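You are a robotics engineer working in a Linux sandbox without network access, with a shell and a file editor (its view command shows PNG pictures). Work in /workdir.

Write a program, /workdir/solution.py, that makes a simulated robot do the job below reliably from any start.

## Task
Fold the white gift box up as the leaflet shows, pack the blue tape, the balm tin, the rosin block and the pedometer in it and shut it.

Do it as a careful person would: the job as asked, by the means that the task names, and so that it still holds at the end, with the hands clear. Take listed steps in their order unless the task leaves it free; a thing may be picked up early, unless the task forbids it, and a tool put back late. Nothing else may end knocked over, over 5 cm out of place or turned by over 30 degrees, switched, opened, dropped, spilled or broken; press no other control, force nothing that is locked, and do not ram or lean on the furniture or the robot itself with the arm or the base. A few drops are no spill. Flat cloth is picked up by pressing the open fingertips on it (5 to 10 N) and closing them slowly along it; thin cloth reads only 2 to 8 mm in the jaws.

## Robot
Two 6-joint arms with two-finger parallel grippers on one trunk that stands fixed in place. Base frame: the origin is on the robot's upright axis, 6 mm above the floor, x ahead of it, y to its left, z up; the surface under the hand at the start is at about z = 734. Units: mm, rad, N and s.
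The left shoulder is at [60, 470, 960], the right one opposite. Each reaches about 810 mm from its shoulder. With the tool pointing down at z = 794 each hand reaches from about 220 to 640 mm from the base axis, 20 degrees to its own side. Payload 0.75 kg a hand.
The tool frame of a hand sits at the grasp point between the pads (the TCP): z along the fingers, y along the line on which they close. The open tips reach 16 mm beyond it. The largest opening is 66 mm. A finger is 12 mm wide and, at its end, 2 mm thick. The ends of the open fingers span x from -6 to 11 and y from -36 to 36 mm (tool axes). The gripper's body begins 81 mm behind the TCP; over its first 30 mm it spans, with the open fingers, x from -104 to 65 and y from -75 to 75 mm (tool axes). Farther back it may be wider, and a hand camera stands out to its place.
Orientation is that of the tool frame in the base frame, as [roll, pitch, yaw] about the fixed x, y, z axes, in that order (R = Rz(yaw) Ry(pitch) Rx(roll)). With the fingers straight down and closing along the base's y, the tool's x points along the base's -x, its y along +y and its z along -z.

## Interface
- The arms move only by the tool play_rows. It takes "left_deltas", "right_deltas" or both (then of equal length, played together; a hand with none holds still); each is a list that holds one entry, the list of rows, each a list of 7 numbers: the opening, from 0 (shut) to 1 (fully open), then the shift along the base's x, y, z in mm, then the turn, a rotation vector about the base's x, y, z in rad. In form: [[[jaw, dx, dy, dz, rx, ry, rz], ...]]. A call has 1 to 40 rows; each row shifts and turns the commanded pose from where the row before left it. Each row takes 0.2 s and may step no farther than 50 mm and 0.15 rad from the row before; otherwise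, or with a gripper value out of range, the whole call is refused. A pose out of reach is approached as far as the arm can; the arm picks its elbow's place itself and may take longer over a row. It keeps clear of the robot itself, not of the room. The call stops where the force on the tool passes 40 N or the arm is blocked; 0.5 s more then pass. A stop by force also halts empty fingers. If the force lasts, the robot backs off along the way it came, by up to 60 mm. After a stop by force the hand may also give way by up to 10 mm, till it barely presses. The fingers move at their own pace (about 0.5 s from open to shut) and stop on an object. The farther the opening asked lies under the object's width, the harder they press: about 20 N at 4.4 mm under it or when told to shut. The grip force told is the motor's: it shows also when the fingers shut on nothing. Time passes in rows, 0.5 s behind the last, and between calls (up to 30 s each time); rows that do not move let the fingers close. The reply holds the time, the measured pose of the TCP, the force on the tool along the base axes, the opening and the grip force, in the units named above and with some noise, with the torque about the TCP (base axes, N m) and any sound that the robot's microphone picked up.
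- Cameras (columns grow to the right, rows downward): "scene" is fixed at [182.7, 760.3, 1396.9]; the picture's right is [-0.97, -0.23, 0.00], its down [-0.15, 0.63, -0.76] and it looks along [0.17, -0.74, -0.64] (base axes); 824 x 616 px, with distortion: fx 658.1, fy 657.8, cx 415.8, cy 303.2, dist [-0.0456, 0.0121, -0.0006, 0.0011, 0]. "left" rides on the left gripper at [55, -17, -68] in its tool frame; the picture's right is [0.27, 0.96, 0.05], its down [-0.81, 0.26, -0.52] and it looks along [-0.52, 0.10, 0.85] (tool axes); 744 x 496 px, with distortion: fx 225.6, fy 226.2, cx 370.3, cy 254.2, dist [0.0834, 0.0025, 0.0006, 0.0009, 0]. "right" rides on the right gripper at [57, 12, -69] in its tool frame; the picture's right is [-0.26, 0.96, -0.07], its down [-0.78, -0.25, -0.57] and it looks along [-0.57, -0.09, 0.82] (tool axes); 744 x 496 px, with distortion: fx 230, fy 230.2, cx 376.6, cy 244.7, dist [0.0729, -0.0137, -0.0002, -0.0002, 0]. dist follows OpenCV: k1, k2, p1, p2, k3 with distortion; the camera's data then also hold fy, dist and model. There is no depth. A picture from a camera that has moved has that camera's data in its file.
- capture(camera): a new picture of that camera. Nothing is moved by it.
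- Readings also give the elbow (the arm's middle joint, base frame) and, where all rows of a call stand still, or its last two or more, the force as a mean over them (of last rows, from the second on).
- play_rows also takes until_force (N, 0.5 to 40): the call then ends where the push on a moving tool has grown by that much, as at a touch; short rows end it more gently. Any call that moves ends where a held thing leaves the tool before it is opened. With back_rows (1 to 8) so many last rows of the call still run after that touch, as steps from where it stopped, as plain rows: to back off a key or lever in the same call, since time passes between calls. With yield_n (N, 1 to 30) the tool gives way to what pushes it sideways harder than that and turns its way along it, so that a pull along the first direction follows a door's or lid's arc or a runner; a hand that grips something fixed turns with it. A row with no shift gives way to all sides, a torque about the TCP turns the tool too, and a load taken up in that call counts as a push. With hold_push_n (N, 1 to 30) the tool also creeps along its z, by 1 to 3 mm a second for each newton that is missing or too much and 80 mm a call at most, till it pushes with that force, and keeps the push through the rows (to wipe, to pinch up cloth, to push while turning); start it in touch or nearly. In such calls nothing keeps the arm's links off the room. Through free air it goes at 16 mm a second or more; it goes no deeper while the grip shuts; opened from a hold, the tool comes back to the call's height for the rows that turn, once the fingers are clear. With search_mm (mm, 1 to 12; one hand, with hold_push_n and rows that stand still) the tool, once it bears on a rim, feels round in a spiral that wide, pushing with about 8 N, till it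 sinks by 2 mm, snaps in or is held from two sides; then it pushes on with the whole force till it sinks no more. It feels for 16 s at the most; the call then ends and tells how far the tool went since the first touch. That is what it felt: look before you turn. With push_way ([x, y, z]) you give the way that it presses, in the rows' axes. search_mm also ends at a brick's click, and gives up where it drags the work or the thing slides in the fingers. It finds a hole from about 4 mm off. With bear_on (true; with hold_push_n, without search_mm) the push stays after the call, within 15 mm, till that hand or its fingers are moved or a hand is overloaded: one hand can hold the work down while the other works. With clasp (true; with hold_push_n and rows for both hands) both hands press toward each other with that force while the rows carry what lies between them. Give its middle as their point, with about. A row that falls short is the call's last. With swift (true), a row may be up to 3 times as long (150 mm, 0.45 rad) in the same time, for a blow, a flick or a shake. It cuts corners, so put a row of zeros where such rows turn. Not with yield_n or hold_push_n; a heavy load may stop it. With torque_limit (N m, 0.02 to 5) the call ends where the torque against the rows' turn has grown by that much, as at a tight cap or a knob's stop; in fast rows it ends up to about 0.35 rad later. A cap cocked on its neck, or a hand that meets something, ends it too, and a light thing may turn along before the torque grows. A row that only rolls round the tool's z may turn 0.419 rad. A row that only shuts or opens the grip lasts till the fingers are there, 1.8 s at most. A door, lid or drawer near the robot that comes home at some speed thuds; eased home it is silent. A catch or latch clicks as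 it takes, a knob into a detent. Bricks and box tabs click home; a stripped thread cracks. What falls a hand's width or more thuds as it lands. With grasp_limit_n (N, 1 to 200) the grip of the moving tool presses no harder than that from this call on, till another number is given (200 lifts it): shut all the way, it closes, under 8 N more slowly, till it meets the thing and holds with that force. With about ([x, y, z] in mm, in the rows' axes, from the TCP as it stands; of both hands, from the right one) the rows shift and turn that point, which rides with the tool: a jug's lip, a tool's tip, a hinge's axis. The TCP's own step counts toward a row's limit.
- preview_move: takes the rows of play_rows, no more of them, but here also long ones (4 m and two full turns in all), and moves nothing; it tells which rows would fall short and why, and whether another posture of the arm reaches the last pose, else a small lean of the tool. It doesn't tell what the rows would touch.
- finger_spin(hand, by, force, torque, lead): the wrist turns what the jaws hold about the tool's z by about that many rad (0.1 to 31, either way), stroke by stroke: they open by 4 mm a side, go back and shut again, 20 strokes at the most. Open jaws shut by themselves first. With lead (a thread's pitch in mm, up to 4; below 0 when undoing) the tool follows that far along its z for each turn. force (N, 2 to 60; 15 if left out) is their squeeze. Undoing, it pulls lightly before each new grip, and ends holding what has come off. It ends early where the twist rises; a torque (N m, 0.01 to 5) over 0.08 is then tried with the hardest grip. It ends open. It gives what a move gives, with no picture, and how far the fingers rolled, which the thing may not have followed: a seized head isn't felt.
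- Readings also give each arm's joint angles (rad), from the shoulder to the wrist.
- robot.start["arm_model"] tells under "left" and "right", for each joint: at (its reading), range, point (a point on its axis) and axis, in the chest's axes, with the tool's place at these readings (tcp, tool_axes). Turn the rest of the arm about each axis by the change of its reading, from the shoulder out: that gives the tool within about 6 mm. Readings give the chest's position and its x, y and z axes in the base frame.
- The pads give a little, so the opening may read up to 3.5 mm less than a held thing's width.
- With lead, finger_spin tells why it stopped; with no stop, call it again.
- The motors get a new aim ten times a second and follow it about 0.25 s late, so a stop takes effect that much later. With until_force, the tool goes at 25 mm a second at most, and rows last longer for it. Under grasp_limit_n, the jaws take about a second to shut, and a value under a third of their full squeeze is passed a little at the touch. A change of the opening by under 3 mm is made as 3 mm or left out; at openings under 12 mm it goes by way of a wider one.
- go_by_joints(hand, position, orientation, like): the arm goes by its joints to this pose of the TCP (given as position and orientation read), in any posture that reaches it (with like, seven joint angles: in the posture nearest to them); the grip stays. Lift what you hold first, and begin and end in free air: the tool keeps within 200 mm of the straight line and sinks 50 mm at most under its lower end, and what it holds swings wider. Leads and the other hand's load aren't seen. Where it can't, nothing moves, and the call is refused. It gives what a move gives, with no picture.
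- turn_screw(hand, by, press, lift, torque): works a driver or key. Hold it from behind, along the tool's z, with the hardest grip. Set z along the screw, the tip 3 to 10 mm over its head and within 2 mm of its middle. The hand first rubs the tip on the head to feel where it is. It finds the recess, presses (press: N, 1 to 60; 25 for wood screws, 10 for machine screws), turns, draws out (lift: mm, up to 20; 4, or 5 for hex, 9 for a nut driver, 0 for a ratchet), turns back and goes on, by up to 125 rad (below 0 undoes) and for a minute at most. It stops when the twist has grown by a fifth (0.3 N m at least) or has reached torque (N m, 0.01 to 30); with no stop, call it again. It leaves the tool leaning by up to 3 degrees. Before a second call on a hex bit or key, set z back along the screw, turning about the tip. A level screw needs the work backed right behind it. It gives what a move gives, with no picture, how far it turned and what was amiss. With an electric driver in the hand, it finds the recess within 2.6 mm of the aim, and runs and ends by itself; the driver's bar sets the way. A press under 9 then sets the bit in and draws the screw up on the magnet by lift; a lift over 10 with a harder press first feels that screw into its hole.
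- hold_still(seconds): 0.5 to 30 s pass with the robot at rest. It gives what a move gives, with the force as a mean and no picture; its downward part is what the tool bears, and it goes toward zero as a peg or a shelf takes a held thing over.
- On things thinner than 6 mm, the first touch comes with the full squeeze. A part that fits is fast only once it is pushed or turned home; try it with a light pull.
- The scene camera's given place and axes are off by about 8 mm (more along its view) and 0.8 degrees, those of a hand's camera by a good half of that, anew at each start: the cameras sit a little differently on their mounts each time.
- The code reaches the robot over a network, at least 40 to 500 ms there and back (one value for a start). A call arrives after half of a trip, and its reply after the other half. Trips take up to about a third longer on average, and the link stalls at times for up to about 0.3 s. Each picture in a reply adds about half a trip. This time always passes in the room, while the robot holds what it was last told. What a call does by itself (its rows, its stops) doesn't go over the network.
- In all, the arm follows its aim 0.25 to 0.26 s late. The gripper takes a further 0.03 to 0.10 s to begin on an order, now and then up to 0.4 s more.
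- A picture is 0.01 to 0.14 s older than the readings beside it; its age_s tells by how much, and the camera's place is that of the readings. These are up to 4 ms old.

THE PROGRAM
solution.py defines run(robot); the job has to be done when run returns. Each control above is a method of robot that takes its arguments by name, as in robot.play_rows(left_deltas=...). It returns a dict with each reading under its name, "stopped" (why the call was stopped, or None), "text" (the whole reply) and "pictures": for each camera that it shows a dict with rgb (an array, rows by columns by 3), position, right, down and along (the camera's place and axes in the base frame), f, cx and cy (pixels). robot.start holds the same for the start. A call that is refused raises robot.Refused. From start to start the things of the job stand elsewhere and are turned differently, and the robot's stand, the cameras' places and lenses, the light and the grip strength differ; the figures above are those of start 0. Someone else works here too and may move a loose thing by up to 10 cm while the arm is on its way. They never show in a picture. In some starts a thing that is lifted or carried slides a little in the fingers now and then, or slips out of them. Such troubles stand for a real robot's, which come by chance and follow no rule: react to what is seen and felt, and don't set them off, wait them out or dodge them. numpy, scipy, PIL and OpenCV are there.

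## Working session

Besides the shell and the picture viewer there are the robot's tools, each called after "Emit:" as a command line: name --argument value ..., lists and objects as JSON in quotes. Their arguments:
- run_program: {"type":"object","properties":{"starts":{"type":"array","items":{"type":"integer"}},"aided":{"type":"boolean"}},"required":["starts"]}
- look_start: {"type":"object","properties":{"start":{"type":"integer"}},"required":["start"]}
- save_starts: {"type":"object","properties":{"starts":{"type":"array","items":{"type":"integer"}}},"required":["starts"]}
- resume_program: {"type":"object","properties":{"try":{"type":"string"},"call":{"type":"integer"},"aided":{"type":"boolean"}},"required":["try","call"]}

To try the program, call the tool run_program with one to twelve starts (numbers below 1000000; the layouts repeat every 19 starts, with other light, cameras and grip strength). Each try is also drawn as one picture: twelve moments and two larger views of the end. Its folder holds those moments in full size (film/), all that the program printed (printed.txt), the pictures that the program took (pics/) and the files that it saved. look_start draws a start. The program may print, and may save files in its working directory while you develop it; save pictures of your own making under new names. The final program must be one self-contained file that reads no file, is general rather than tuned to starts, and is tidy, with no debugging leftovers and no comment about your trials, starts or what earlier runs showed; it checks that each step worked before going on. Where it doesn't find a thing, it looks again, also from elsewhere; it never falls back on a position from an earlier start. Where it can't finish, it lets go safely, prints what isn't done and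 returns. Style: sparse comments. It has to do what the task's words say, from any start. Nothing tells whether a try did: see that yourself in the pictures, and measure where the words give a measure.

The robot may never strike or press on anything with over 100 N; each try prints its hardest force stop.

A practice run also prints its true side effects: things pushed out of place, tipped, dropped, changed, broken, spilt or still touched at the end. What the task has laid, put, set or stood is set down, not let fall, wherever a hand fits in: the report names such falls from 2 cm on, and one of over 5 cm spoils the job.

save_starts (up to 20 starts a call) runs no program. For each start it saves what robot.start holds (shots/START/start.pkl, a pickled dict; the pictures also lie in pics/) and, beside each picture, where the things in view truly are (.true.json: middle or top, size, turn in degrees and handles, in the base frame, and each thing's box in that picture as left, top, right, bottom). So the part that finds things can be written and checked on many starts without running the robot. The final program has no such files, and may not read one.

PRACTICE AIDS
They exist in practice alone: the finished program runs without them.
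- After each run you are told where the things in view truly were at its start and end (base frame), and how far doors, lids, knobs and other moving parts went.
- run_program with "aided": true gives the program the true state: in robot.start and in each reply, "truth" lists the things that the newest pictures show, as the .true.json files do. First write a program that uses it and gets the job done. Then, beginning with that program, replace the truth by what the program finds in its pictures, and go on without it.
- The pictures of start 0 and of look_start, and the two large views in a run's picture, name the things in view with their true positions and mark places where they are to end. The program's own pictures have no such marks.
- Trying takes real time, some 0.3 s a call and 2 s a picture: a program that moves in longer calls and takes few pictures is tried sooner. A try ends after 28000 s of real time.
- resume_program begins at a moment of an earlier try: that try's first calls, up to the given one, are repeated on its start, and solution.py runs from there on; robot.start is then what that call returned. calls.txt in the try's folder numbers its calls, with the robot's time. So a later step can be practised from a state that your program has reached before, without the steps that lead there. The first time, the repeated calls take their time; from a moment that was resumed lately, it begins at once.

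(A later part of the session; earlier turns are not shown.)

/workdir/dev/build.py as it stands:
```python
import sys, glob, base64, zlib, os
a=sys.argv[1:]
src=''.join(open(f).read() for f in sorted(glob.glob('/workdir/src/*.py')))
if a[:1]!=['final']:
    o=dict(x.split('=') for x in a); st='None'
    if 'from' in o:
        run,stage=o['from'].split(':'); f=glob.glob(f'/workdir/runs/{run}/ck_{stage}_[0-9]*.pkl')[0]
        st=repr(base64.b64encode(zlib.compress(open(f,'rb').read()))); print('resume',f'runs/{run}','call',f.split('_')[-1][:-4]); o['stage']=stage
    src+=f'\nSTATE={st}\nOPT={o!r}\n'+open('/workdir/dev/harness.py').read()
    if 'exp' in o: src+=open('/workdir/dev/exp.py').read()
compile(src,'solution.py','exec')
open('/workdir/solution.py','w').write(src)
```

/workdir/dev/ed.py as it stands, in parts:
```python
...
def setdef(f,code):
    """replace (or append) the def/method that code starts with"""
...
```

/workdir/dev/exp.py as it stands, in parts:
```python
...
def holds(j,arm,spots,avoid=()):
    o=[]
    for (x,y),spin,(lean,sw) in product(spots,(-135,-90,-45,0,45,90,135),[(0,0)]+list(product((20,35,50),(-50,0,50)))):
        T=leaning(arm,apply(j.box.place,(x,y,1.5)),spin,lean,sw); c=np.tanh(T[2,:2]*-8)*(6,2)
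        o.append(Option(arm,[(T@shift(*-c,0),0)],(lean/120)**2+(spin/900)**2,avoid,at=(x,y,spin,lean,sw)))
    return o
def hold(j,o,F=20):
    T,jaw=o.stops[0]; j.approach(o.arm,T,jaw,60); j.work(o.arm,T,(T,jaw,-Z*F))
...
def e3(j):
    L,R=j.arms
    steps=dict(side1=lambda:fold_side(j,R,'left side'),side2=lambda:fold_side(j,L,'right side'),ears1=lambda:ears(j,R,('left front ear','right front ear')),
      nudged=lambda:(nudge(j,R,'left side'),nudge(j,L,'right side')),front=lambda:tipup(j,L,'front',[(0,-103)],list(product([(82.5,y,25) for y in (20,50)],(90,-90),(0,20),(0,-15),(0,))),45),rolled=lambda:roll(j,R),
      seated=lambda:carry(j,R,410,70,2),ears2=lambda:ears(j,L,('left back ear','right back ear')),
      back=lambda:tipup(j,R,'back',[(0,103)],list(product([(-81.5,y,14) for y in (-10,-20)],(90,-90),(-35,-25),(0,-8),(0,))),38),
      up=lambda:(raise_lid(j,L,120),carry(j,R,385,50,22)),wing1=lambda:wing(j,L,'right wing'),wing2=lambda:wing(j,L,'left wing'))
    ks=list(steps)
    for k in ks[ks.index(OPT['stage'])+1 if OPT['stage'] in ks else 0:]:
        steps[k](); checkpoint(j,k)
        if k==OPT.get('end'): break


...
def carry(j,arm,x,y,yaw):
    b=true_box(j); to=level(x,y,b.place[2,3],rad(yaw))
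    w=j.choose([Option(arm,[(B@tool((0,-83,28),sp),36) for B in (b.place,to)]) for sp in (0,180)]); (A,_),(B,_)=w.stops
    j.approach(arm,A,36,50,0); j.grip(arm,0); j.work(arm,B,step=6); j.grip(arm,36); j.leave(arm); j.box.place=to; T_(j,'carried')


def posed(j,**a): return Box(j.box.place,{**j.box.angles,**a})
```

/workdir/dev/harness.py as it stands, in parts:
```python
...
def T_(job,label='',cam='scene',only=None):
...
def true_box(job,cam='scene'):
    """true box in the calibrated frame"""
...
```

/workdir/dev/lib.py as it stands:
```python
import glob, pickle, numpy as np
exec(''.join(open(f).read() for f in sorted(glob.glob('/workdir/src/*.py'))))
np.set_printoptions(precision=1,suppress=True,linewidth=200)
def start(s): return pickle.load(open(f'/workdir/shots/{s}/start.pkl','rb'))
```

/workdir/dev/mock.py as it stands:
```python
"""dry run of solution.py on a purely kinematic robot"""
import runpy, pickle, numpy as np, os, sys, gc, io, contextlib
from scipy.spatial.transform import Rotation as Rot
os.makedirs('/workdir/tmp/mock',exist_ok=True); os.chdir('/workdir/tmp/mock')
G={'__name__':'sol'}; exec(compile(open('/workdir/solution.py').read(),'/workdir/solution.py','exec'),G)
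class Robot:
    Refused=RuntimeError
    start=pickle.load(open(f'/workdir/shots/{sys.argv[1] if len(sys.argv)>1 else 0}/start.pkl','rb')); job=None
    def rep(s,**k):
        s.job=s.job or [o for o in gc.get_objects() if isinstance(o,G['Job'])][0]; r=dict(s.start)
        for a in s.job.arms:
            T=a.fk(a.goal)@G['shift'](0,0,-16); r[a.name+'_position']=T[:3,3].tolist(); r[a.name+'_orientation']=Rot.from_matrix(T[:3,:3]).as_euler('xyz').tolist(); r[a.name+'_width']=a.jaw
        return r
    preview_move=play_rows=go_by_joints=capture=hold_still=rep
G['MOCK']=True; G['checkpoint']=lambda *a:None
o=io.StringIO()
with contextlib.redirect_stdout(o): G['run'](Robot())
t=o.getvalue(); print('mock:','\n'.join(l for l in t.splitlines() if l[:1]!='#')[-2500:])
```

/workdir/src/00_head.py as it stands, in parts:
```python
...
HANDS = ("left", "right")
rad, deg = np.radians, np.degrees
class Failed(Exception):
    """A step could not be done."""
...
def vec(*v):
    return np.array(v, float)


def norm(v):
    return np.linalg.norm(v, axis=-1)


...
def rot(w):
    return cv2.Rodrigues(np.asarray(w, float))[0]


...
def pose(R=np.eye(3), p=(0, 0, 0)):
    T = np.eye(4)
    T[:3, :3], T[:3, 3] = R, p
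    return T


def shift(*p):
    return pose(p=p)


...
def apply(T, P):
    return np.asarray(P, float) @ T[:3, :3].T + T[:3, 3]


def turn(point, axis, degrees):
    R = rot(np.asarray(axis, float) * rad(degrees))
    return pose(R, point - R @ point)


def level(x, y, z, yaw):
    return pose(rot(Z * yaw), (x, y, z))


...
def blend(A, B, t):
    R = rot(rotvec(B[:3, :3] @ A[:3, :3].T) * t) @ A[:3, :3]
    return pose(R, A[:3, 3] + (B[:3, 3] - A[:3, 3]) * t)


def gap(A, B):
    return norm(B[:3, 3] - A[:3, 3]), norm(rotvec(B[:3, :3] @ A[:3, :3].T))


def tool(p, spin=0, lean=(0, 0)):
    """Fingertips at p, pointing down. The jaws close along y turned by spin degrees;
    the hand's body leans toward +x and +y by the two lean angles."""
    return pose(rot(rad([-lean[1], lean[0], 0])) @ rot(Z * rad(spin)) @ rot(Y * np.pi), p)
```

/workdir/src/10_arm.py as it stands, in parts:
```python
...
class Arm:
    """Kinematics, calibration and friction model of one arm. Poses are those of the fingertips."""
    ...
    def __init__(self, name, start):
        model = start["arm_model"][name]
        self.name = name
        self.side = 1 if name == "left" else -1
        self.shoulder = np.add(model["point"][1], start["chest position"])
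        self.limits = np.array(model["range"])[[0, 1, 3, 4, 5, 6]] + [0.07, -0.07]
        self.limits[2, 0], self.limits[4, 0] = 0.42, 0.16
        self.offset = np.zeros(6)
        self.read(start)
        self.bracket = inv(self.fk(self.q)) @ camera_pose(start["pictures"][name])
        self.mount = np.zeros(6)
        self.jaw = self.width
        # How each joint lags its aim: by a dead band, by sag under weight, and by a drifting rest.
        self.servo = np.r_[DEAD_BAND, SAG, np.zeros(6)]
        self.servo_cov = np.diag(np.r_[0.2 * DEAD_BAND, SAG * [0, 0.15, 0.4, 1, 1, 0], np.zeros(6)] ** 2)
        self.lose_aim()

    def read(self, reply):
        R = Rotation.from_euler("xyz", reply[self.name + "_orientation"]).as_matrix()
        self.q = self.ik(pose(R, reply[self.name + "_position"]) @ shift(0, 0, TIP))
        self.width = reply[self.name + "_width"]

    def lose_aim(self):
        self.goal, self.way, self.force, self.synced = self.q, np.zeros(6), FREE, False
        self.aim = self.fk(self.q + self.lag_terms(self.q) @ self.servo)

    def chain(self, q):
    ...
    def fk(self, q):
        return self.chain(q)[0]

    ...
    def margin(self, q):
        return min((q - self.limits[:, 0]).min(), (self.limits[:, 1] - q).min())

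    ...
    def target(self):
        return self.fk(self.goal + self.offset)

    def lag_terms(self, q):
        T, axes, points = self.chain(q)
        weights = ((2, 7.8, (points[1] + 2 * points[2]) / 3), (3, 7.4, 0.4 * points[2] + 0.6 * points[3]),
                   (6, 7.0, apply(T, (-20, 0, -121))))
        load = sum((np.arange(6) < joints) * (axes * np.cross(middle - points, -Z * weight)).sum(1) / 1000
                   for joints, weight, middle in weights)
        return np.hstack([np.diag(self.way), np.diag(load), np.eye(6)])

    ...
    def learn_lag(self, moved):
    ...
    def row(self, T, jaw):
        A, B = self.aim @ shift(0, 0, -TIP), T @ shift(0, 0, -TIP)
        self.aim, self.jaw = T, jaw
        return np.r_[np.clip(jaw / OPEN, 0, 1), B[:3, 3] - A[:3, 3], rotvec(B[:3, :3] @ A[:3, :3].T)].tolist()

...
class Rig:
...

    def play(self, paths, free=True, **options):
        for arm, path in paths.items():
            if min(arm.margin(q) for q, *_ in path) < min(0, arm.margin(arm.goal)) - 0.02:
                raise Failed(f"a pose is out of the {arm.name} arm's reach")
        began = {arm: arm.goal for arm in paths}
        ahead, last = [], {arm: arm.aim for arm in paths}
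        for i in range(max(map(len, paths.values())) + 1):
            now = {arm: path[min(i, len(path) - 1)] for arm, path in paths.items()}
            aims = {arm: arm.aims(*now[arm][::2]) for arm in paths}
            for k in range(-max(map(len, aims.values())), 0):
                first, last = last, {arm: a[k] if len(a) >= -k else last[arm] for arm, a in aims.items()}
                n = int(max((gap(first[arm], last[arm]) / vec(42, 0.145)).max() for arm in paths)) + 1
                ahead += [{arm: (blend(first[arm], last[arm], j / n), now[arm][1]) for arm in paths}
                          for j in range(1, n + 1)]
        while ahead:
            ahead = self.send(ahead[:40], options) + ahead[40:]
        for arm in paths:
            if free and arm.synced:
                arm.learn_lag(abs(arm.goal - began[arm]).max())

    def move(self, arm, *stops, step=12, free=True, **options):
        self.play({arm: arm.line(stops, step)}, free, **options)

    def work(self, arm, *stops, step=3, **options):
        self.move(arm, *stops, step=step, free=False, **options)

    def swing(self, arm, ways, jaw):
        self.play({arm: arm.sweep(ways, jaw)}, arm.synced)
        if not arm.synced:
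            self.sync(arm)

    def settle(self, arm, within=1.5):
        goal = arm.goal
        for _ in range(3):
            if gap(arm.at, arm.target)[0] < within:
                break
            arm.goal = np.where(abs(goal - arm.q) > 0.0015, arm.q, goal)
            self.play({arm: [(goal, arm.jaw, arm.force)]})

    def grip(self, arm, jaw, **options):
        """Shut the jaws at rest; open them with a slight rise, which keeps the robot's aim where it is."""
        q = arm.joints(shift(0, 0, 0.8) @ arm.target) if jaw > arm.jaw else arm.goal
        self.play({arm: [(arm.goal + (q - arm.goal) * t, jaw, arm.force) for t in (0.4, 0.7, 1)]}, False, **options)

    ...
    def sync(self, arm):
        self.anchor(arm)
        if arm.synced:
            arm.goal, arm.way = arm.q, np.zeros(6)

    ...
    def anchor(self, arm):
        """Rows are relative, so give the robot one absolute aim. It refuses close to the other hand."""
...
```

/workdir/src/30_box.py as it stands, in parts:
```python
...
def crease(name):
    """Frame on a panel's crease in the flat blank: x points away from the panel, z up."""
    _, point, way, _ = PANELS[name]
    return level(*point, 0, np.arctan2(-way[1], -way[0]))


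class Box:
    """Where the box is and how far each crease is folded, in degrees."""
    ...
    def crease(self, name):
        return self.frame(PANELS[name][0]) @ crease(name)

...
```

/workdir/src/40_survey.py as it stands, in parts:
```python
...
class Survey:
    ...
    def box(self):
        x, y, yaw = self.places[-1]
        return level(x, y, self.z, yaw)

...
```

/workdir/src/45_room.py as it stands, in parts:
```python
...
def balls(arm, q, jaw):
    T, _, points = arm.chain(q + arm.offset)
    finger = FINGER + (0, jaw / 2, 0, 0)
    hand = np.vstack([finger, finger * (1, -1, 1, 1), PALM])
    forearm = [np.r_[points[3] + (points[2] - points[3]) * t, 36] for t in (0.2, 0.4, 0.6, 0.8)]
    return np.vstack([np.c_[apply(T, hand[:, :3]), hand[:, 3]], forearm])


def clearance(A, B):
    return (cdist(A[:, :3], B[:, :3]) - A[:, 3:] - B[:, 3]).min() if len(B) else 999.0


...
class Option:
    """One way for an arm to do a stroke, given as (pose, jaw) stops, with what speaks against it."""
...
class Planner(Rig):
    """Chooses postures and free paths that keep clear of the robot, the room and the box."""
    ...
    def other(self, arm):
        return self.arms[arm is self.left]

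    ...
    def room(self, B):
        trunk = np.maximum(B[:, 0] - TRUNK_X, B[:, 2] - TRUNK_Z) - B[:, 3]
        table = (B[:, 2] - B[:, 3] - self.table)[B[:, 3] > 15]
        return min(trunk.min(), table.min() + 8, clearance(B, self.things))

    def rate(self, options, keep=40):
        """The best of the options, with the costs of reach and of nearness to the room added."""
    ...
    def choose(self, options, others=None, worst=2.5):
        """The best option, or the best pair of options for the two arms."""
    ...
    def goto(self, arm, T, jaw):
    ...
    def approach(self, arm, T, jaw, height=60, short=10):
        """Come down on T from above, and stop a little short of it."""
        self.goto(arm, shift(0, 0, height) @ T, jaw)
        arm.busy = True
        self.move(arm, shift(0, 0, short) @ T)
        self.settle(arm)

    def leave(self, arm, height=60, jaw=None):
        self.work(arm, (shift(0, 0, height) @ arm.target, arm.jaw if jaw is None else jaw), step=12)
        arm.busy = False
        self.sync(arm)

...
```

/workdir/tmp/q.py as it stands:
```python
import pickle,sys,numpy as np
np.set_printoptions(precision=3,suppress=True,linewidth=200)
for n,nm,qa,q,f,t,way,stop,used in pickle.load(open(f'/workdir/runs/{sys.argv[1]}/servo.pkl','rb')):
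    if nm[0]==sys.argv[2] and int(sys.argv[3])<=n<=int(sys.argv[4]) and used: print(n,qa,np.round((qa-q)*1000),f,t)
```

View /workdir/runs/050_start0/film.png

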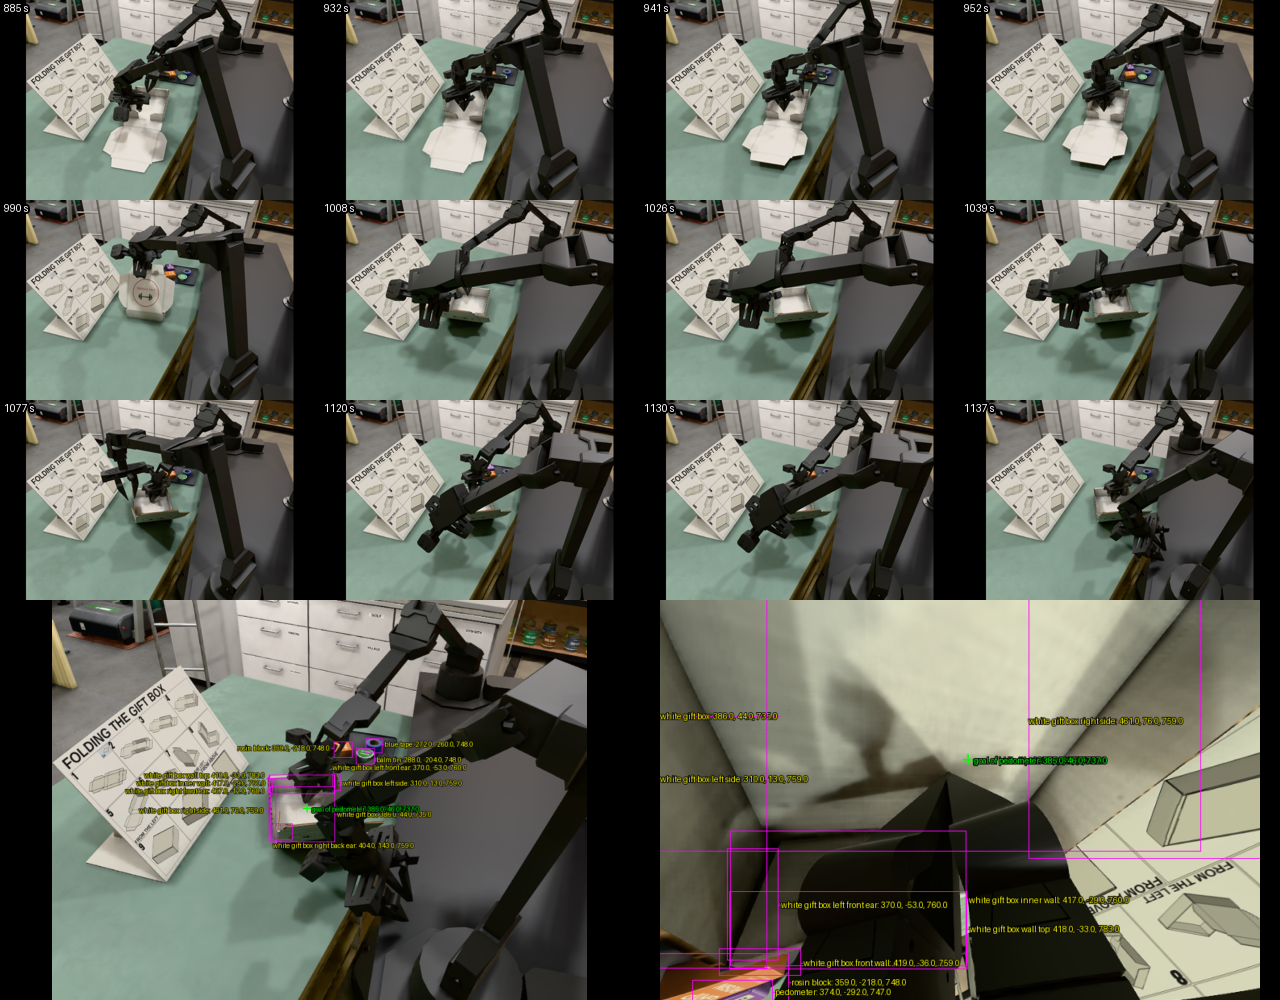

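```bash
cd /workdir && cat runs/050_start0/printed.txt; ls runs/050_start0/film; cat shots/0/pics/*scene.true.json | head -c 5000
```

```text
#423 120: flap=2 I=91 F=89 T=88 Rs=89 Ls=89 Lf=90 B=90 Rb=90 Lb=90 B(404,54,735,3,0) r(-2,-0,1.9)e(-2,-6,-3)w0g15F(2,4,-22)25
#430 rest: Rb=88 Lb=87 B=42 lid=12 Rw=1 B(402,51,735,3,0) r(2,3,64.9)e(0,0,0)w0g16F(0,0,0)6
#439 carried: Rf=90 B(394,53,735,22,0) r(1,-84,88.3)e(0,0,0)w36g0F(0,0,0)8
#449 pinch:  B(392,52,735,22,0) l(103,193,125.2)e(-0,-0,-0)w2g20F(0,1,0)9
#451 90: Rw=88 B(392,51,735,22,0) l(79,173,140.3)e(2,-1,0)w2g20F(-1,-1,-1)18
#453 125: Rw=124 B=41 B(392,51,735,22,0) l(64,176,138.1)e(1,-1,1)w2g20F(0,-0,-1)17
#459 rest: Rw=73 B(392,51,735,22,0) l(89,162,193.2)e(0,0,0)w20g0F(0,0,0)10
   unseen {'lid', 'back'}
#465 astride: Rw=76 B(392,51,735,22,0) l(69,184,132.7)e(1,1,-0)w61g1F(0,-3,-1)11
#467 120: Rw=124 B(391,51,735,23,0) l(60,184,135.9)e(2,-1,4)w25g3F(-1,-4,-5)7
#469 170: Rw=169 B(390,50,735,23,0) l(56,192,130.2)e(4,-0,4)w8g4F(-2,-6,-6)3
#471 dwell:  B(390,50,735,23,0) l(56,192,130.2)e(4,-0,4)w8g4F(-2,-6,-6)2
#478 rest: Rw=101 B(387,46,735,23,0) l(75,223,176.5)e(0,-0,0)w49g0F(0,-0,-0)8 r(5,-31,62.1)e(0,0,0)w0g16F(0,0,0)9
   unseen {'lid', 'back'}
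   unseen {'lid', 'back'}
   [ 488 left hand out of reach, approached as far as the arm can: row 20 (row 20: the arm would meet the robot's body; short by 6.0 mm and 0.07 rad) ]
   [ 488 play_rows refused row 1 steps farther than a row can; nothing moved ]
File "e3:979 > <lambda>:976 > wing:1077 > goto:723 > swing:283 > play:271 > send:311 > g:844 > call:68 > _answer:54 Refused('row 1 steps farther than a row can; nothing moved')
00_885s.png
01_932s.png
02_941s.png
03_952s.png
04_990s.png
05_1008s.png
06_1026s.png
07_1039s.png
08_1077s.png
09_1120s.png
10_1130s.png
11_1137s.png
{"time_s": 0.0, "things": [{"name": "white gift box", "centre": [390.0, 57.0, 735.0], "size": [163.0, 173.0, 3.0], "yaw": -14.0, "tilt": 0, "foot_top_z": [734.0, 737.0], "box": [310, 284, 460, 387]}, {"name": "blue tape", "centre": [272.0, -260.0, 748.0], "size": [46.0, 44.0, 20.0], "yaw": 16.0, "tilt": 0, "foot_top_z": [738.0, 758.0], "box": [483, 213, 508, 235]}, {"name": "white gift box inside", "top": [391.0, 58.0, 737.0], "size": [136.0, 136.0], "yaw": -14.0}, {"name": "balm tin", "centre": [288.0, -204.0, 748.0], "size": [49.0, 49.0, 20.0], "yaw": -5.0, "tilt": 0, "foot_top_z": [738.0, 758.0], "box": [468, 228, 496, 252]}, {"name": "rosin block", "centre": [359.0, -218.0, 748.0], "size": [45.0, 55.0, 20.0], "yaw": 115.0, "tilt": 0, "foot_top_z": [738.0, 758.0], "box": [427, 218, 462, 243]}, {"name": "pedometer", "centre": [374.0, -292.0, 747.0], "size": [40.0, 54.0, 18.0], "yaw": 23.0, "tilt": 0, "foot_top_z": [738.0, 756.0], "box": [432, 197, 458, 219]}, {"name": "white gift box left front ear", "centre": [261.0, -28.0, 735.0], "handles": [[266.0, -52.0, 735.0]], "moves": "turns", "axis": [-0.97, 0.23, 0.0], "pivot": [268.0, 1.0, 735.0], "now": -0.0, "shut_open": [90.0, 0.0], "box": [461, 295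, 496, 324]}, {"name": "white gift box front wall", "centre": [364.0, -51.0, 735.0], "moves": "turns", "axis": [-0.97, 0.23, 0.0], "pivot": [370.0, -28.0, 735.0], "now": -0.0, "shut_open": [90.0, 0.0], "box": [370, 269, 473, 314]}, {"name": "white gift box left side", "centre": [288.0, 81.0, 735.0], "moves": "turns", "axis": [0.23, 0.97, 0.0], "pivot": [311.0, 76.0, 735.0], "now": 0.0, "shut_open": [90.0, 0.0], "box": [409, 315, 487, 398]}, {"name": "white gift box wall top", "centre": [358.0, -78.0, 735.0], "moves": "turns", "axis": [-0.97, 0.23, 0.0], "pivot": [359.0, -74.0, 735.0], "now": -0.0, "shut_open": [90.0, 0.0], "box": [386, 267, 472, 296]}, {"name": "white gift box inner wall", "centre": [352.0, -104.0, 735.0], "handles": [[348.0, -119.0, 735.0]], "moves": "turns", "axis": [-0.97, 0.23, 0.0], "pivot": [357.0, -81.0, 735.0], "now": 0.0, "shut_open": [90.0, 0.0], "box": [387, 254, 481, 294]}, {"name": "gift goods tray", "centre": [313.0, -247.0, 739.0], "size": [170.0, 200.0, 10.0], "yaw": -92.0, "tilt": 0, "foot_top_z": [734.0, 744.0], "box": [408, 197, 532, 265]}, {"name": "white gift box right front ear", "centre": [467.0, -77.0, 735.0], "handles": [[457.0, -99.0, 735.0]], "moves": "turns", "axis": [-0.97, 0.23, 0.0], "pivot": [474.0, -49.0, 735.0], "now": -0.0, "shut_open": [90.0, 0.0], "box": [345, 260, 385, 285]}, {"name": "white gift box left back ear", "centre": [314.0, 188.0, 735.0], "handles": [[328.0, 206.0, 735.0]], "moves": "turns", "axis": [0.97, -0.23, 0.0], "pivot": [307.0, 162.0, 735.0], "now": 0.0, "shut_open": [90.0, 0.0], "box": [392, 385, 439, 422]}, {"name": "white gift box right side", "centre": [493.0, 32.0, 735.0], "moves": "turns", "axis": [-0.23, -0.97, 0.0], "pivot": [470.0, 38.0, 735.0], "now": 0.0, "shut_open": [90.0, 0.0], "box":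 [284, 277, 368, 348]}, {"name": "white gift box back wall", "centre": [416.0, 164.0, 735.0], "moves": "turns", "axis": [0.97, -0.23, 0.0], "pivot": [411.0, 141.0, 735.0], "now": -0.0, "shut_open": [90.0, 0.0], "box": [291, 348, 408, 411]}]}
```

```bash
cd /workdir && dev/p <<'EOF'
setdef('src/10_arm.py','''
    def play(self, paths, free=True, **options):
        for arm, path in paths.items():
            if min(arm.margin(q) for q, *_ in path) < min(0, arm.margin(arm.goal)) - 0.02:
                raise Failed(f"a pose is out of the {arm.name} arm's reach")
        began = {arm: arm.goal for arm in paths}
        ahead, last = [], {arm: arm.aim for arm in paths}
        for i in range(max(map(len, paths.values())) + 1):
            now = {arm: path[min(i, len(path) - 1)] for arm, path in paths.items()}
            aims = {arm: arm.aims(*now[arm][::2]) for arm in paths}
            for k in range(-max(map(len, aims.values())), 0):
                last = {arm: a[k] if len(a) >= -k else last[arm] for arm, a in aims.items()}
                ahead.append({arm: (last[arm], now[arm][1]) for arm in paths})
        while ahead:
            ahead = self.send(self.in_short_steps(ahead), options)
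        for arm in paths:
            if free and arm.synced:
                arm.learn_lag(abs(arm.goal - began[arm]).max())

    def in_short_steps(self, aims):
        steps, last = [], {arm: arm.aim for arm in self.arms}
        for aim in aims:
            n = int(max((gap(last[arm], T) / vec(42, 0.145)).max() for arm, (T, _) in aim.items())) + 1
            steps += [{arm: (blend(last[arm], T, (i + 1) / n), jaw) for arm, (T, jaw) in aim.items()} for i in range(n)]
            last = {arm: T for arm, (T, _) in aim.items()}
        return steps

    def send(self, aims, options):
        """Play aims and give back those still to do: card that snaps through in the jaws ends a call early."""
        rows = {arm.name + "_deltas": [[arm.row(*aim[arm]) for aim in aims[:40]]] for arm in aims[0]}
        reply = self.robot.play_rows(**rows, **options)
        for arm in self.arms:
            arm.read(reply)
        self.sounds += [line for line in reply["text"].splitlines() if "click" in line or "thud" in line]
        snapped = re.search(r"row (\\d+) \\((\\w+) hand\\): the held thing left", reply["text"])
        if snapped:
            rest = [{**{arm: (arm.aim, arm.jaw) for arm in self.arms}, **aim} for aim in aims[int(snapped[1]) - 1:]]
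            for arm in self.arms:
                arm.aim, arm.synced = arm.fk(arm.q), False
            self.anchor(self.arms[HANDS.index(snapped[2])])
            return [{a: (blend(a.aim, T, t), jaw) for a, (T, jaw) in rest[0].items()} for t in (0.4, 0.7)] + rest
        if reply["stopped"]:
            for arm in self.arms:
                arm.lose_aim()
            raise Failed(f"a move was cut short ({reply['stopped']})")
        for arm in self.arms:
            if f"{arm.name} hand out of reach" in reply["text"]:
                arm.aim, arm.synced = arm.fk(arm.q + arm.lag_terms(arm.q) @ arm.servo), False
        return aims[40:]
''')
EOF
python3 tmp/q.py 050_start0 l 478 490; python3 - <<'EOF'
exec(open('/workdir/dev/lib.py').read())
s=start(0); a=Arm('left',s); print(a.limits)
L=pickle.load(open('/workdir/runs/050_start0/servo.pkl','rb'))
for l in L[-4:]:
    if l[1]=='left':
        q=l[3]; T,_,p=a.chain(q); print(q,T[:3,3],p[3],norm(p[3]-a.shoulder)); B=balls(a,q,36); print(B[16:32], np.maximum(B[:,0]-180,B[:,2]-833).min())
EOF
```

```text
488 [-1.658 -0.107  2.654  0.591  1.293 -0.295] [-1131.   -25.   138.   879.    61.   -28.] [9.5, -4.4, -6.0] [-0.1, -0.11, 0.04]
[[-3.   3. ]
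 [-1.7  1.2]
 [ 0.4  3. ]
 [-3.   3. ]
 [ 0.2  2.1]
 [-3.   3. ]]
[-0.1  0.   2.3 -1.1  1.  -0.4] [375.4 285.4 912.4] [ 352.   447.4 1052.9] 307.1745880132346
[[ 424.6  356.4  998.4   17. ]
 [ 397.8  364.2  984.9   17. ]
 [ 371.   372.   971.4   17. ]
 [ 344.2  379.8  957.9   17. ]
 [ 317.4  387.7  944.5   17. ]
 [ 410.9  339.3 1015.8   17. ]
 [ 384.1  347.1 1002.3   17. ]
 [ 357.3  354.9  988.8   17. ]
 [ 330.5  362.8  975.3   17. ]
 [ 303.7  370.6  961.9   17. ]
 [ 337.3  324.8 1011.    20. ]
 [ 403.2  437.7  945.5   29. ]
 [ 386.1  412.   964.7   24. ]
 [ 360.2  390.5 1003.6   36. ]
 [ 355.9  420.5 1029.6   34. ]
 [ 352.   447.6 1053.1   40. ]] 128.8692644986961
[-0.5 -0.1  2.5 -0.3  1.2 -0.3] [141.6 355.2 854.5] [ 258.6  354.1 1035.7] 241.91983718892422
[[ 204.9  291.6  937.    17. ]
 [ 207.3  322.5  935.6   17. ]
 [ 209.7  353.4  934.3   17. ]
 [ 212.1  384.3  932.9   17. ]
 [ 214.6  415.1  931.5   17. ]
 [ 181.5  294.1  952.1   17. ]
 [ 183.9  325.   950.8   17. ]
 [ 186.3  355.9  949.4   17. ]
 [ 188.7  386.8  948.    17. ]
 [ 191.1  417.7  946.7   17. ]
 [ 147.9  359.7  967.1   20. ]
 [ 285.7  346.8  919.7   29. ]
 [ 252.9  350.   935.    24. ]
 [ 217.5  354.5  972.1   36. ]
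 [ 239.2  354.3 1005.7   34. ]
 [ 258.8  354.1 1035.9   40. ]] 26.453641507689895
```

```bash
cd /workdir && dev/p <<'EOF'
sub('src/10_arm.py','self.limits[2, 0], self.limits[4, 0] = 0.42, 0.16','self.limits[2], self.limits[4, 0] = (0.42, 2.62), 0.16')
sub('src/45_room.py','''        return min(trunk.min(), table.min() + 8, clearance(B, self.things))''','''        bases = np.array([np.r_[arm.shoulder - Z * 90, 135] for arm in self.arms])
        return min(trunk.min(), table.min() + 8, clearance(B, self.things), clearance(B, bases))''')
setdef('dev/exp.py','''
def wing(j,arm,name,to=125,over=0):
    true_box(j); flap=name=='flap'; s=1 if name[0]=='r' else -1
    def P(t,r,k,w=0):
        T=pose(np.c_[-X,Z,Y],(-r,k[2],0))@pose(rot(Y*rad(-k[1]))@rot(Z*rad(k[0])))
        return j.box.crease(name)@turn(vec(0,0,0),Y,t)@T,w
    def Q(t,k,r=26,more=0): return P(t/2-90,-r*np.sin(rad(t/2)),k,2*r*np.cos(rad(t/2))+3+more)
    cones=[(c,0) for c in (60,75,90,105,120)]+[(c,45) for c in (135,150)] if flap else [(90-s*(90-c),-22*s) for c in (20,30,40,50,60)]
    ks=[(sp,*c) for sp in (0,180) for c in cones]; lid=j.box.balls([n for n in ('lid','flap','left wing','right wing') if n!=name])
    w,h=j.choose([Option(arm,[(P(0,25,k)[0]@shift(0,0,-55),36)]+[P(t,25,k) for t in (0,30,60,90,to)],0,lid,k=k) for k in ks],holds(j,j.other(arm),[(0,0),(0,-30)],j.box.balls())); hold(j,h); true_box(j)
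    T=P(0,25,w.k)[0]; j.goto(arm,T@shift(0,0,-55),36); arm.busy=True; j.move(arm,T); j.settle(arm); j.grip(arm,0); T_(j,'pinch',arm.name)
    for ts in (range(0,91,15),(105,to)): j.work(arm,*[P(t,25,w.k) for t in ts]); T_(j,ts[-1],arm.name)
    j.robot.hold_still(seconds=8); j.work(arm,*[P(t,25,w.k) for t in (to-15,to-30,to*0.62)],step=5); j.grip(arm,20); j.work(arm,arm.target@shift(0,0,-55),step=12); j.sync(arm)
    j.box.angles[name]=to*0.59; T_(j,'rest',arm.name); th=true_box(j).angles[name]
    if over:
        w=j.choose([Option(arm,[(Q(th,k)[0]@shift(0,0,-55),60)]+[Q(t,k) for t in (th,120,over)],0,k=k) for k in ks])
        T,jaw=Q(th,w.k,more=16); j.goto(arm,T@shift(0,0,-55),jaw); j.move(arm,T); j.settle(arm); T_(j,'astride',arm.name)
        for ts in ((th,100,120),(140,155,over)): j.work(arm,*[Q(t,w.k) for t in ts],step=2); T_(j,ts[-1],arm.name)
        j.robot.hold_still(seconds=8); j.work(arm,Q(130,w.k),Q(90,w.k,more=10)); j.work(arm,arm.target@shift(0,0,-55),step=12); j.box.angles[name]=over*0.59
    j.leave(arm,5); j.leave(h.arm); T_(j,'rest')
''')
sub('dev/exp.py',"wing2=lambda:wing(j,L,'left wing'))","wing2=lambda:wing(j,L,'left wing'),flap=lambda:wing(j,L,'flap'))")
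EOF
python3 dev/build.py exp=e3 from=050_start0:up && time python3 dev/station.py 390/420/450,20/60,0/10/20
```

```text
resume runs/050_start0 call 439
(390, 20, 0) wing1 1.0 wing2 1.2 flap 2.7 
(390, 20, 10) wing1 0.2 wing2 0.4 flap 2.2 
(390, 20, 20) wing1 0.0 wing2 0.1 flap 4.7 
(390, 60, 0) wing1 1.0 wing2 2.4 flap 1.5 
(390, 60, 10) wing1 0.2 wing2 0.5 flap 3.2 
(390, 60, 20) wing1 0.1 wing2 0.1 flap 2.5 
(420, 20, 0) wing1 1.3 wing2 1.7 flap 2.5 
(420, 20, 10) wing1 0.2 wing2 0.5 flap 2.6 
(420, 20, 20) wing1 0.0 wing2 0.2 flap 4.7 
(420, 60, 0) wing1 1.5 wing2 2.6 flap 1.9 
(420, 60, 10) wing1 0.4 wing2 0.8 flap 4.4 
(420, 60, 20) wing1 0.1 wing2 0.2 flap 2.5 
(450, 20, 0) wing1 5.0 wing2 2.3 flap 2.5 
(450, 20, 10) wing1 1.0 wing2 0.7 flap 3.0 
(450, 20, 20) wing1 0.2 wing2 0.2 flap 4.7 
(450, 60, 0) wing1 2.2 wing2 3.5 flap 3.2 
(450, 60, 10) wing1 1.3 wing2 1.2 flap 4.6 
(450, 60, 20) wing1 0.6 wing2 0.7 flap 2.8 
real	0m2.240s
user	0m4.252s
sys	0m0.164s
```

```bash
cd /workdir && python3 dev/mock.py; cat > tmp/flap.py <<'EOF'
exec(open('/workdir/dev/lib.py').read())
class R: start=start(0)
j=Planner(R); j.table=734
for st in ((390,50,22),(390,50,0),(390,50,-15),(420,0,0),(420,0,20)):
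  for arm in j.arms:
    for back,lid in ((42,12),(20,5),(60,20)):
        j.box=Box(level(st[0],st[1],735.5,rad(st[2]))); j.box.angles.update({'back':back,'lid':lid,'left wing':73,'right wing':73})
        def P(t,r,k,w=0):
            T=pose(np.c_[-X,Z,Y],(-r,k[2],0))@pose(rot(Y*rad(-k[1]))@rot(Z*rad(k[0])))
            return j.box.crease('flap')@turn(vec(0,0,0),Y,t)@T,w
        ks=[(sp,c,0 if c<130 else 45) for sp in (0,180) for c in range(60,181,15)]; lidb=j.box.balls(('lid','left wing','right wing'))
        o=j.rate([Option(arm,[(P(0,25,k)[0]@shift(0,0,-30),36)]+[P(t,25,k) for t in (0,20,40,60,80,100,125)],0,lidb,k=k) for k in ks])
        print(st,arm.name,back+lid,[(w.k,round(w.cost,1)) for w in o[:3]],abs(o[0].q[:,3]).max().round(1),o[0].q[:,4].min().round(2),o[0].q[:,4].max().round(2))
EOF
python3 tmp/flap.py
```

```text
mock: cost 0.04 | l j4 0.34 q3 0.8 room 91 (180, 50, -22) | r j1 0.16 q3 0.4 room 70 (0, -30, -90, 20, -50) | apart 35
cost 0.05 | l j2 0.63 q3 1.3 room 15 (0, 130, 22) | r j1 0.19 q3 0.0 room 75 (0, 0, -135, 20, 0) | apart 35
cost 3.58 | l j4 -0.13 q3 1.2 room 38 (0, 60, 0) | r j1 0.25 q3 0.0 room 71 (0, -30, -45, 20, 0) | apart 19
File "e3:986 > <lambda>:983 > wing:1084 > choose:903 Failed('no room')
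(390, 50, 22) left 54 [((0, 60, 0), np.float64(3.3)), ((180, 60, 0), np.float64(3.4)), ((180, 180, 45), np.float64(7.1))] 1.2 0.41 2.25
(390, 50, 22) left 25 [((180, 120, 0), np.float64(0.2)), ((180, 105, 0), np.float64(2.2)), ((180, 150, 45), np.float64(3.4))] 1.1 1.1 1.99
(390, 50, 22) left 80 [((180, 180, 45), np.float64(8.6)), ((0, 180, 45), np.float64(8.6)), ((0, 60, 0), np.float64(15.4))] 1.2 2.29 2.38
(390, 50, 22) right 54 [((180, 75, 0), np.float64(6.7)), ((180, 90, 0), np.float64(8.5)), ((180, 105, 0), np.float64(8.8))] 2.1 0.59 2.08
(390, 50, 22) right 25 [((0, 180, 45), np.float64(10.6)), ((180, 180, 45), np.float64(10.6)), ((0, 75, 0), np.float64(11.8))] 1.4 2.42 2.45
(390, 50, 22) right 80 [((180, 90, 0), np.float64(6.6)), ((180, 75, 0), np.float64(6.9)), ((180, 60, 0), np.float64(10.1))] 2.2 1.03 2.01
(390, 50, 0) left 54 [((180, 75, 0), np.float64(0.9)), ((180, 60, 0), np.float64(2.2)), ((180, 90, 0), np.float64(5.0))] 1.0 0.7 2.12
(390, 50, 0) left 25 [((180, 90, 0), 0), ((180, 105, 0), 0), ((180, 75, 0), np.float64(0.4))] 1.2 0.86 1.73
(390, 50, 0) left 80 [((0, 60, 0), np.float64(3.1)), ((180, 60, 0), np.float64(3.3)), ((0, 75, 0), np.float64(8.6))] 1.5 0.74 2.23
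(390, 50, 0) right 54 [((180, 90, 0), np.float64(6.9)), ((180, 180, 45), np.float64(8.0)), ((180, 165, 45), np.float64(8.1))] 1.9 0.62 2.31
(390, 50, 0) right 25 [((0, 60, 0), np.float64(7.3)), ((180, 60, 0), np.float64(7.3)), ((0, 75, 0), np.float64(9.1))] 1.0 0.46 2.28
(390, 50, 0) right 80 [((180, 90, 0), np.float64(7.0)), ((180, 180, 45), np.float64(7.1)), ((180, 165, 45), np.float64(8.3))] 2.5 0.61 2.03
(390, 50, -15) left 54 [((180, 75, 0), 0), ((180, 60, 0), np.float64(0.4)), ((180, 90, 0), np.float64(1.0))] 1.2 0.87 1.91
(390, 50, -15) left 25 [((180, 75, 0), 0), ((180, 90, 0), 0), ((180, 105, 0), 0)] 1.2 0.66 1.39
(390, 50, -15) left 80 [((0, 60, 0), np.float64(0.7)), ((180, 60, 0), np.float64(0.8)), ((0, 75, 0), np.float64(3.0))] 1.6 0.65 2.04
(390, 50, -15) right 54 [((180, 180, 45), np.float64(8.1)), ((180, 165, 45), np.float64(8.2)), ((180, 150, 45), np.float64(8.3))] 1.5 2.07 2.09
(390, 50, -15) right 25 [((0, 60, 0), np.float64(7.4)), ((180, 60, 0), np.float64(7.4)), ((0, 150, 45), np.float64(8.5))] 0.9 0.61 2.41
(390, 50, -15) right 80 [((180, 105, 0), np.float64(6.9)), ((180, 180, 45), np.float64(7.2)), ((180, 90, 0), np.float64(8.2))] 2.4 0.69 2.09
(420, 0, 0) left 54 [((180, 60, 0), np.float64(2.3)), ((180, 75, 0), np.float64(2.7)), ((180, 90, 0), np.float64(11.2))] 1.2 0.26 2.0
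(420, 0, 0) left 25 [((180, 90, 0), 0), ((180, 75, 0), np.float64(0.4)), ((180, 105, 0), np.float64(1.0))] 1.3 0.85 1.89
(420, 0, 0) left 80 [((0, 60, 0), np.float64(5.5)), ((180, 60, 0), np.float64(5.6)), ((180, 75, 0), np.float64(14.1))] 1.7 0.79 2.21
(420, 0, 0) right 54 [((180, 90, 0), np.float64(6.8)), ((180, 180, 45), np.float64(8.1)), ((180, 165, 45), np.float64(8.1))] 2.0 0.71 2.3
(420, 0, 0) right 25 [((0, 60, 0), np.float64(7.5)), ((180, 60, 0), np.float64(7.5)), ((0, 75, 0), np.float64(8.0))] 1.0 0.42 2.25
(420, 0, 0) right 80 [((180, 105, 0), np.float64(6.5)), ((180, 90, 0), np.float64(6.8)), ((180, 180, 45), np.float64(7.2))] 2.2 1.05 2.15
(420, 0, 20) left 54 [((0, 60, 0), np.float64(5.9)), ((180, 60, 0), np.float64(6.0)), ((0, 180, 45), np.float64(10.0))] 1.2 0.35 2.35
(420, 0, 20) left 25 [((180, 105, 0), np.float64(1.0)), ((180, 120, 0), np.float64(2.2)), ((180, 90, 0), np.float64(4.0))] 1.5 0.83 2.11
(420, 0, 20) left 80 [((0, 180, 45), np.float64(10.8)), ((180, 60, 0), np.float64(15.5)), ((0, 165, 45), np.float64(16.5))] 1.6 2.34 2.41
(420, 0, 20) right 54 [((180, 90, 0), np.float64(6.1)), ((180, 75, 0), np.float64(6.5)), ((180, 105, 0), np.float64(8.9))] 1.8 1.01 2.23
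(420, 0, 20) right 25 [((0, 75, 0), np.float64(10.0)), ((180, 75, 0), np.float64(10.0)), ((0, 180, 45), np.float64(10.4))] 1.0 0.57 2.27
(420, 0, 20) right 80 [((180, 90, 0), np.float64(6.5)), ((180, 75, 0), np.float64(6.8)), ((180, 60, 0), np.float64(8.8))] 2.2 1.07 2.02
```

```bash
cd /workdir && dev/p <<'EOF'
sub('dev/exp.py',"return j.box.crease(name)@turn(vec(0,0,0),Y,t)@T,w","return posed(j,back=j.box.angles['back']-flap*np.interp(t,(to*0.6,to),(0,26))).crease(name)@turn(vec(0,0,0),Y,t)@T,w",
"wing(j,L,'flap'))","(carry(j,R,400,40,-3),wing(j,L,'flap')))")
EOF
python3 dev/build.py exp=e3 from=050_start0:up && python3 dev/station.py 390/420,20/60,0/10/20; python3 dev/mock.py
```

```text
resume runs/050_start0 call 439
(390, 20, 0) wing1 1.0 wing2 1.2 flap 0.0/3.3 
(390, 20, 10) wing1 0.2 wing2 0.4 flap 0.0/3.3 
(390, 20, 20) wing1 0.0 wing2 0.1 flap 0.0/3.3 
(390, 60, 0) wing1 1.0 wing2 2.4 flap 0.0/3.3 
(390, 60, 10) wing1 0.2 wing2 0.5 flap 0.0/3.3 
(390, 60, 20) wing1 0.1 wing2 0.1 flap 0.1/3.3 
(420, 20, 0) wing1 1.3 wing2 1.7 flap 0.0/3.3 
(420, 20, 10) wing1 0.2 wing2 0.5 flap 0.0/3.3 
(420, 20, 20) wing1 0.0 wing2 0.2 flap 0.0/3.3 
(420, 60, 0) wing1 1.5 wing2 2.6 flap 0.0/3.3 
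(420, 60, 10) wing1 0.4 wing2 0.8 flap 0.3/3.3 
(420, 60, 20) wing1 0.1 wing2 0.2 flap 1.2/3.3 
mock: cost 0.04 | l j4 0.34 q3 0.8 room 91 (180, 50, -22) | r j1 0.16 q3 0.4 room 70 (0, -30, -90, 20, -50) | apart 35
cost 0.05 | l j2 0.63 q3 1.3 room 15 (0, 130, 22) | r j1 0.19 q3 0.0 room 75 (0, 0, -135, 20, 0) | apart 35
cost 0.00 | r j1 0.16 q3 0.0 room 115 
cost 3.32 | l j1 0.31 q3 0.7 room 86 (180, 90, 0) | r j1 0.19 q3 0.0 room 71 (0, 0, -45, 20, 0) | apart 29
File "e3:986 > <lambda>:983 > wing:1084 > choose:903 Failed('no room')
```

```bash
cd /workdir && dev/p <<'EOF'
sub('dev/exp.py',"0,lid,k=k) for k in ks]","0,() if flap else lid,k=k) for k in ks]")
EOF
python3 dev/build.py exp=e3 from=050_start0:up && python3 dev/mock.py
```

```text
resume runs/050_start0 call 439
mock: cost 0.04 | l j4 0.34 q3 0.8 room 91 (180, 50, -22) | r j1 0.16 q3 0.4 room 70 (0, -30, -90, 20, -50) | apart 35
cost 0.05 | l j2 0.63 q3 1.3 room 15 (0, 130, 22) | r j1 0.19 q3 0.0 room 75 (0, 0, -135, 20, 0) | apart 35
cost 0.00 | r j1 0.16 q3 0.0 room 115 
cost 0.04 | l j1 0.31 q3 0.7 room 86 (180, 90, 0) | r j1 0.19 q3 0.0 room 71 (0, 0, -45, 20, 0) | apart 29
```

Emit:
resume_program --try "runs/050_start0" --call 439 --aided true

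```text
start 0: the program ran to its end; ended at 1245 s after 108 calls; force stops 0; side effects: none; picture: runs/051_start0/film.png
truly, at the start (base frame, mm): white gift box middle [390.0, 57.0, 735.0], turned -14.0 degrees; blue tape middle [272.0, -260.0, 748.0], turned 16.0 degrees; white gift box inside top [391.0, 58.0, 737.0], turned -14.0 degrees; balm tin middle [288.0, -204.0, 748.0], turned -5.0 degrees; rosin block middle [359.0, -218.0, 748.0], turned 115.0 degrees; pedometer middle [374.0, -292.0, 747.0], turned 23.0 degrees; white gift box left front ear middle [261.0, -28.0, 735.0], turned to -0.0 degrees (shut 90.0, open 0.0); white gift box front wall middle [364.0, -51.0, 735.0], turned to -0.0 degrees (shut 90.0, open 0.0); white gift box left side middle [288.0, 81.0, 735.0], turned to 0.0 degrees (shut 90.0, open 0.0); white gift box wall top middle [358.0, -78.0, 735.0], turned to -0.0 degrees (shut 90.0, open 0.0); white gift box inner wall middle [352.0, -104.0, 735.0], turned to 0.0 degrees (shut 90.0, open 0.0); gift goods tray middle [313.0, -247.0, 739.0], turned -92.0 degrees; white gift box right front ear middle [467.0, -77.0, 735.0], turned to -0.0 degrees (shut 90.0, open 0.0); white gift box left back ear middle [314.0, 188.0, 735.0], turned to 0.0 degrees (shut 90.0, open 0.0); white gift box right side middle [493.0, 32.0, 735.0], turned to 0.0 degrees (shut 90.0, open 0.0); white gift box back wall middle [416.0, 164.0, 735.0], turned to -0.0 degrees (shut 90.0, open 0.0)
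truly, at the end (base frame, mm): white gift box middle [399.0, 33.0, 735.0], turned -1.0 degrees; blue tape middle [272.0, -260.0, 748.0], turned 16.0 degrees; white gift box inside top [399.0, 35.0, 737.0], turned -1.0 degrees; balm tin middle [288.0, -204.0, 748.0], turned -5.0 degrees; rosin block middle [359.0, -218.0, 748.0], turned 115.0 degrees; pedometer middle [374.0, -292.0, 747.0], turned 23.0 degrees; white gift box right side middle [480.0, 32.0, 759.0], turned to 89.1 degrees (shut 90.0, open 0.0); white gift box wall top middle [398.0, -50.0, 783.0], turned to 86.2 degrees (shut 90.0, open 0.0); white gift box inner wall middle [398.0, -46.0, 760.0], turned to 92.9 degrees (shut 90.0, open 0.0); white gift box left side middle [317.0, 34.0, 759.0], turned to 89.1 degrees (shut 90.0, open 0.0); white gift box right back ear middle [454.0, 117.0, 759.0], turned to 88.0 degrees (shut 90.0, open 0.0); white gift box front wall middle [398.0, -54.0, 759.0], turned to 89.4 degrees (shut 90.0, open 0.0); white gift box left back ear middle [344.0, 119.0, 759.0], turned to 86.6 degrees (shut 90.0, open 0.0); white gift box back wall middle [400.0, 142.0, 745.0], turned to 25.5 degrees (shut 90.0, open 0.0); white gift box lid flap middle [401.0, 287.0, 872.0], turned to 73.5 degrees (shut 90.0, open 0.0); white gift box lid middle [401.0, 229.0, 805.0], turned to 11.3 degrees (shut 90.0, open 0.0)
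truly, parts that move: white gift box left front ear turns from 90 (shut) to 0 (open) degrees: -0 at the start, -0 to 89.6 on the way, 89.6 at the end; white gift box front wall turns from 90 (shut) to 0 (open) degrees: -0 at the start, -0 to 89.6 on the way, 89.4 at the end; white gift box left side turns from 90 (shut) to 0 (open) degrees: 0 at the start, 0 to 89.2 on the way, 89.1 at the end; white gift box wall top turns from 90 (shut) to 0 (open) degrees: -0 at the start, -0 to 87.7 on the way, 86.2 at the end; white gift box inner wall turns from 90 (shut) to 0 (open) degrees: 0 at the start, 0 to 93.4 on the way, 92.9 at the end; white gift box right front ear turns from 90 (shut) to 0 (open) degrees: -0 at the start, -0 to 89.6 on the way, 89.6 at the end; white gift box left back ear turns from 90 (shut) to 0 (open) degrees: 0 at the start, 0 to 90 on the way, 86.6 at the end; white gift box right side turns from 90 (shut) to 0 (open) degrees: 0 at the start, 0 to 89.2 on the way, 89.1 at the end
   unseen {'lid'}
   unseen {'lid'}
#453 pinch: I=92 F=89 T=87 Lf=90 Ls=89 Rs=89 lid=12 flap=1 Lb=87 Rb=88 B=42 B(393,52,735,22,0) l(103,193,126.1)e(0,-0,0)w2g20F(-0,0,0)11
#455 90: Rw=88 B(393,52,735,22,0) l(80,173,140.6)e(2,0,-0)w2g20F(0,0,0)18
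#457 125: Rw=124 B(393,52,735,22,0) l(65,176,138.0)e(2,-0,-0)w2g20F(-1,0,1)17
#463 rest: Rw=73 B(392,51,735,23,0) l(92,161,193.6)e(0,0,0)w20g0F(0,0,0)19
   unseen {'lid', 'back'}
#471 rest:  B(388,47,735,22,0) l(93,161,197.8)e(0,0,0)w20g0F(0,0,0)7 r(6,-31,63.3)e(0,0,0)w0g15F(0,0,0)8
   unseen {'lid', 'back'}
   unseen {'lid'}
#488 pinch:  B(387,45,735,22,0) l(-104,193,126.6)e(-1,-1,1)w2g20F(3,-1,-2)6
#490 90: Lw=87 lid=15 B(387,45,735,22,0) l(-77,173,140.8)e(1,-0,1)w2g20F(-1,-1,-2)13
#492 125: Lw=122 Rf=90 B(387,45,735,22,0) l(-61,178,137.4)e(2,1,-0)w2g20F(-3,-2,-1)5
#498 rest: Lw=72 B(387,45,735,22,0) l(-91,163,195.0)e(0,0,0)w20g0F(0,0,0)8
   unseen {'lid', 'back'}
#506 rest:  B(384,40,735,22,0) r(7,-31,64.6)e(0,0,0)w0g16F(0,0,0)6
   unseen {'lid', 'back'}
#517 carried:  B(405,43,735,0,0) r(-1,-83,87.8)e(0,0,0)w36g0F(0,0,0)7
   unseen {'lid', 'back'}
   unseen {'lid'}
#531 pinch:  B(401,38,735,-1,0) l(-1,244,173.8)e(-1,0,-1)w2g19F(0,-1,1)5
#533 90: flap=88 lid=12 B(401,38,735,-1,0) l(-1,230,154.4)e(-1,-0,1)w2g20F(0,1,-0)6
#535 125: flap=124 lid=10 B(401,38,735,0,0) l(-2,260,92.0)e(-2,-0,1)w2g20F(1,1,0)17
#541 rest: B=26 flap=74 B(401,37,735,0,0)
#547 rest:  B(399,33,735,-1,0) r(9,8,62.7)e(0,0,0)w0g16F(0,0,0)6
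```

```bash
cd /workdir
dev/p <<'EOF'
setdef('dev/exp.py','''
def pack(j,arm):
    for name,spot in (('rosin block',(35,35)),('balm tin',(-35,35)),('blue tape',(35,-33)),('pedometer',(-35,-33))):
        true_box(j); tr={t['name']:t for t in j.robot.capture(camera='right').get('truth',[])+j.robot.capture(camera='scene').get('truth',[])}
        t=tr.get(name,dict(centre=(330,-230,748),yaw=0,size=(45,55,20))); p=apply(j.gauge,t['centre'])*(1,1,0)+Z*(j.table+11); w=t['size'][0]
        sp=[t['yaw']+90+k for k in (0,180)] if name[0] in 'rp' else [dict(bl=60,ba=80)[name[:2]]+k for k in (0,180)]
        o=j.choose([Option(arm,[(tool(p,a),66),(j.box.place@tool((*spot,8.5),b),w)]) for a in sp for b in (0,90,180,-90)]); (A,_),(B,_)=o.stops
        j.approach(arm,A,66,50,0); j.grip(arm,0); T_(j,name,arm.name)
        j.move(arm,shift(0,0,65)@A,shift(0,0,65)@B,shift(0,0,10)@B,step=20); j.settle(arm); j.work(arm,B); j.grip(arm,w+10); T_(j,'set',arm.name); j.leave(arm,70)
''')
sub('dev/exp.py',"wing(j,L,'flap')))","wing(j,L,'flap')),packed=lambda:pack(j,R),shut=lambda:shut(j))")
EOF
python3 dev/build.py exp=e3 from=051_start0:flap end=packed && python3 dev/mock.py
```

```text
resume runs/051_start0 call 547
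mock: cost 11.52 | r j2 -0.22 q3 0.0 room 60 
File "e3:986 > <lambda>:983 > pack:1111 > choose:903 Failed('no room')
```

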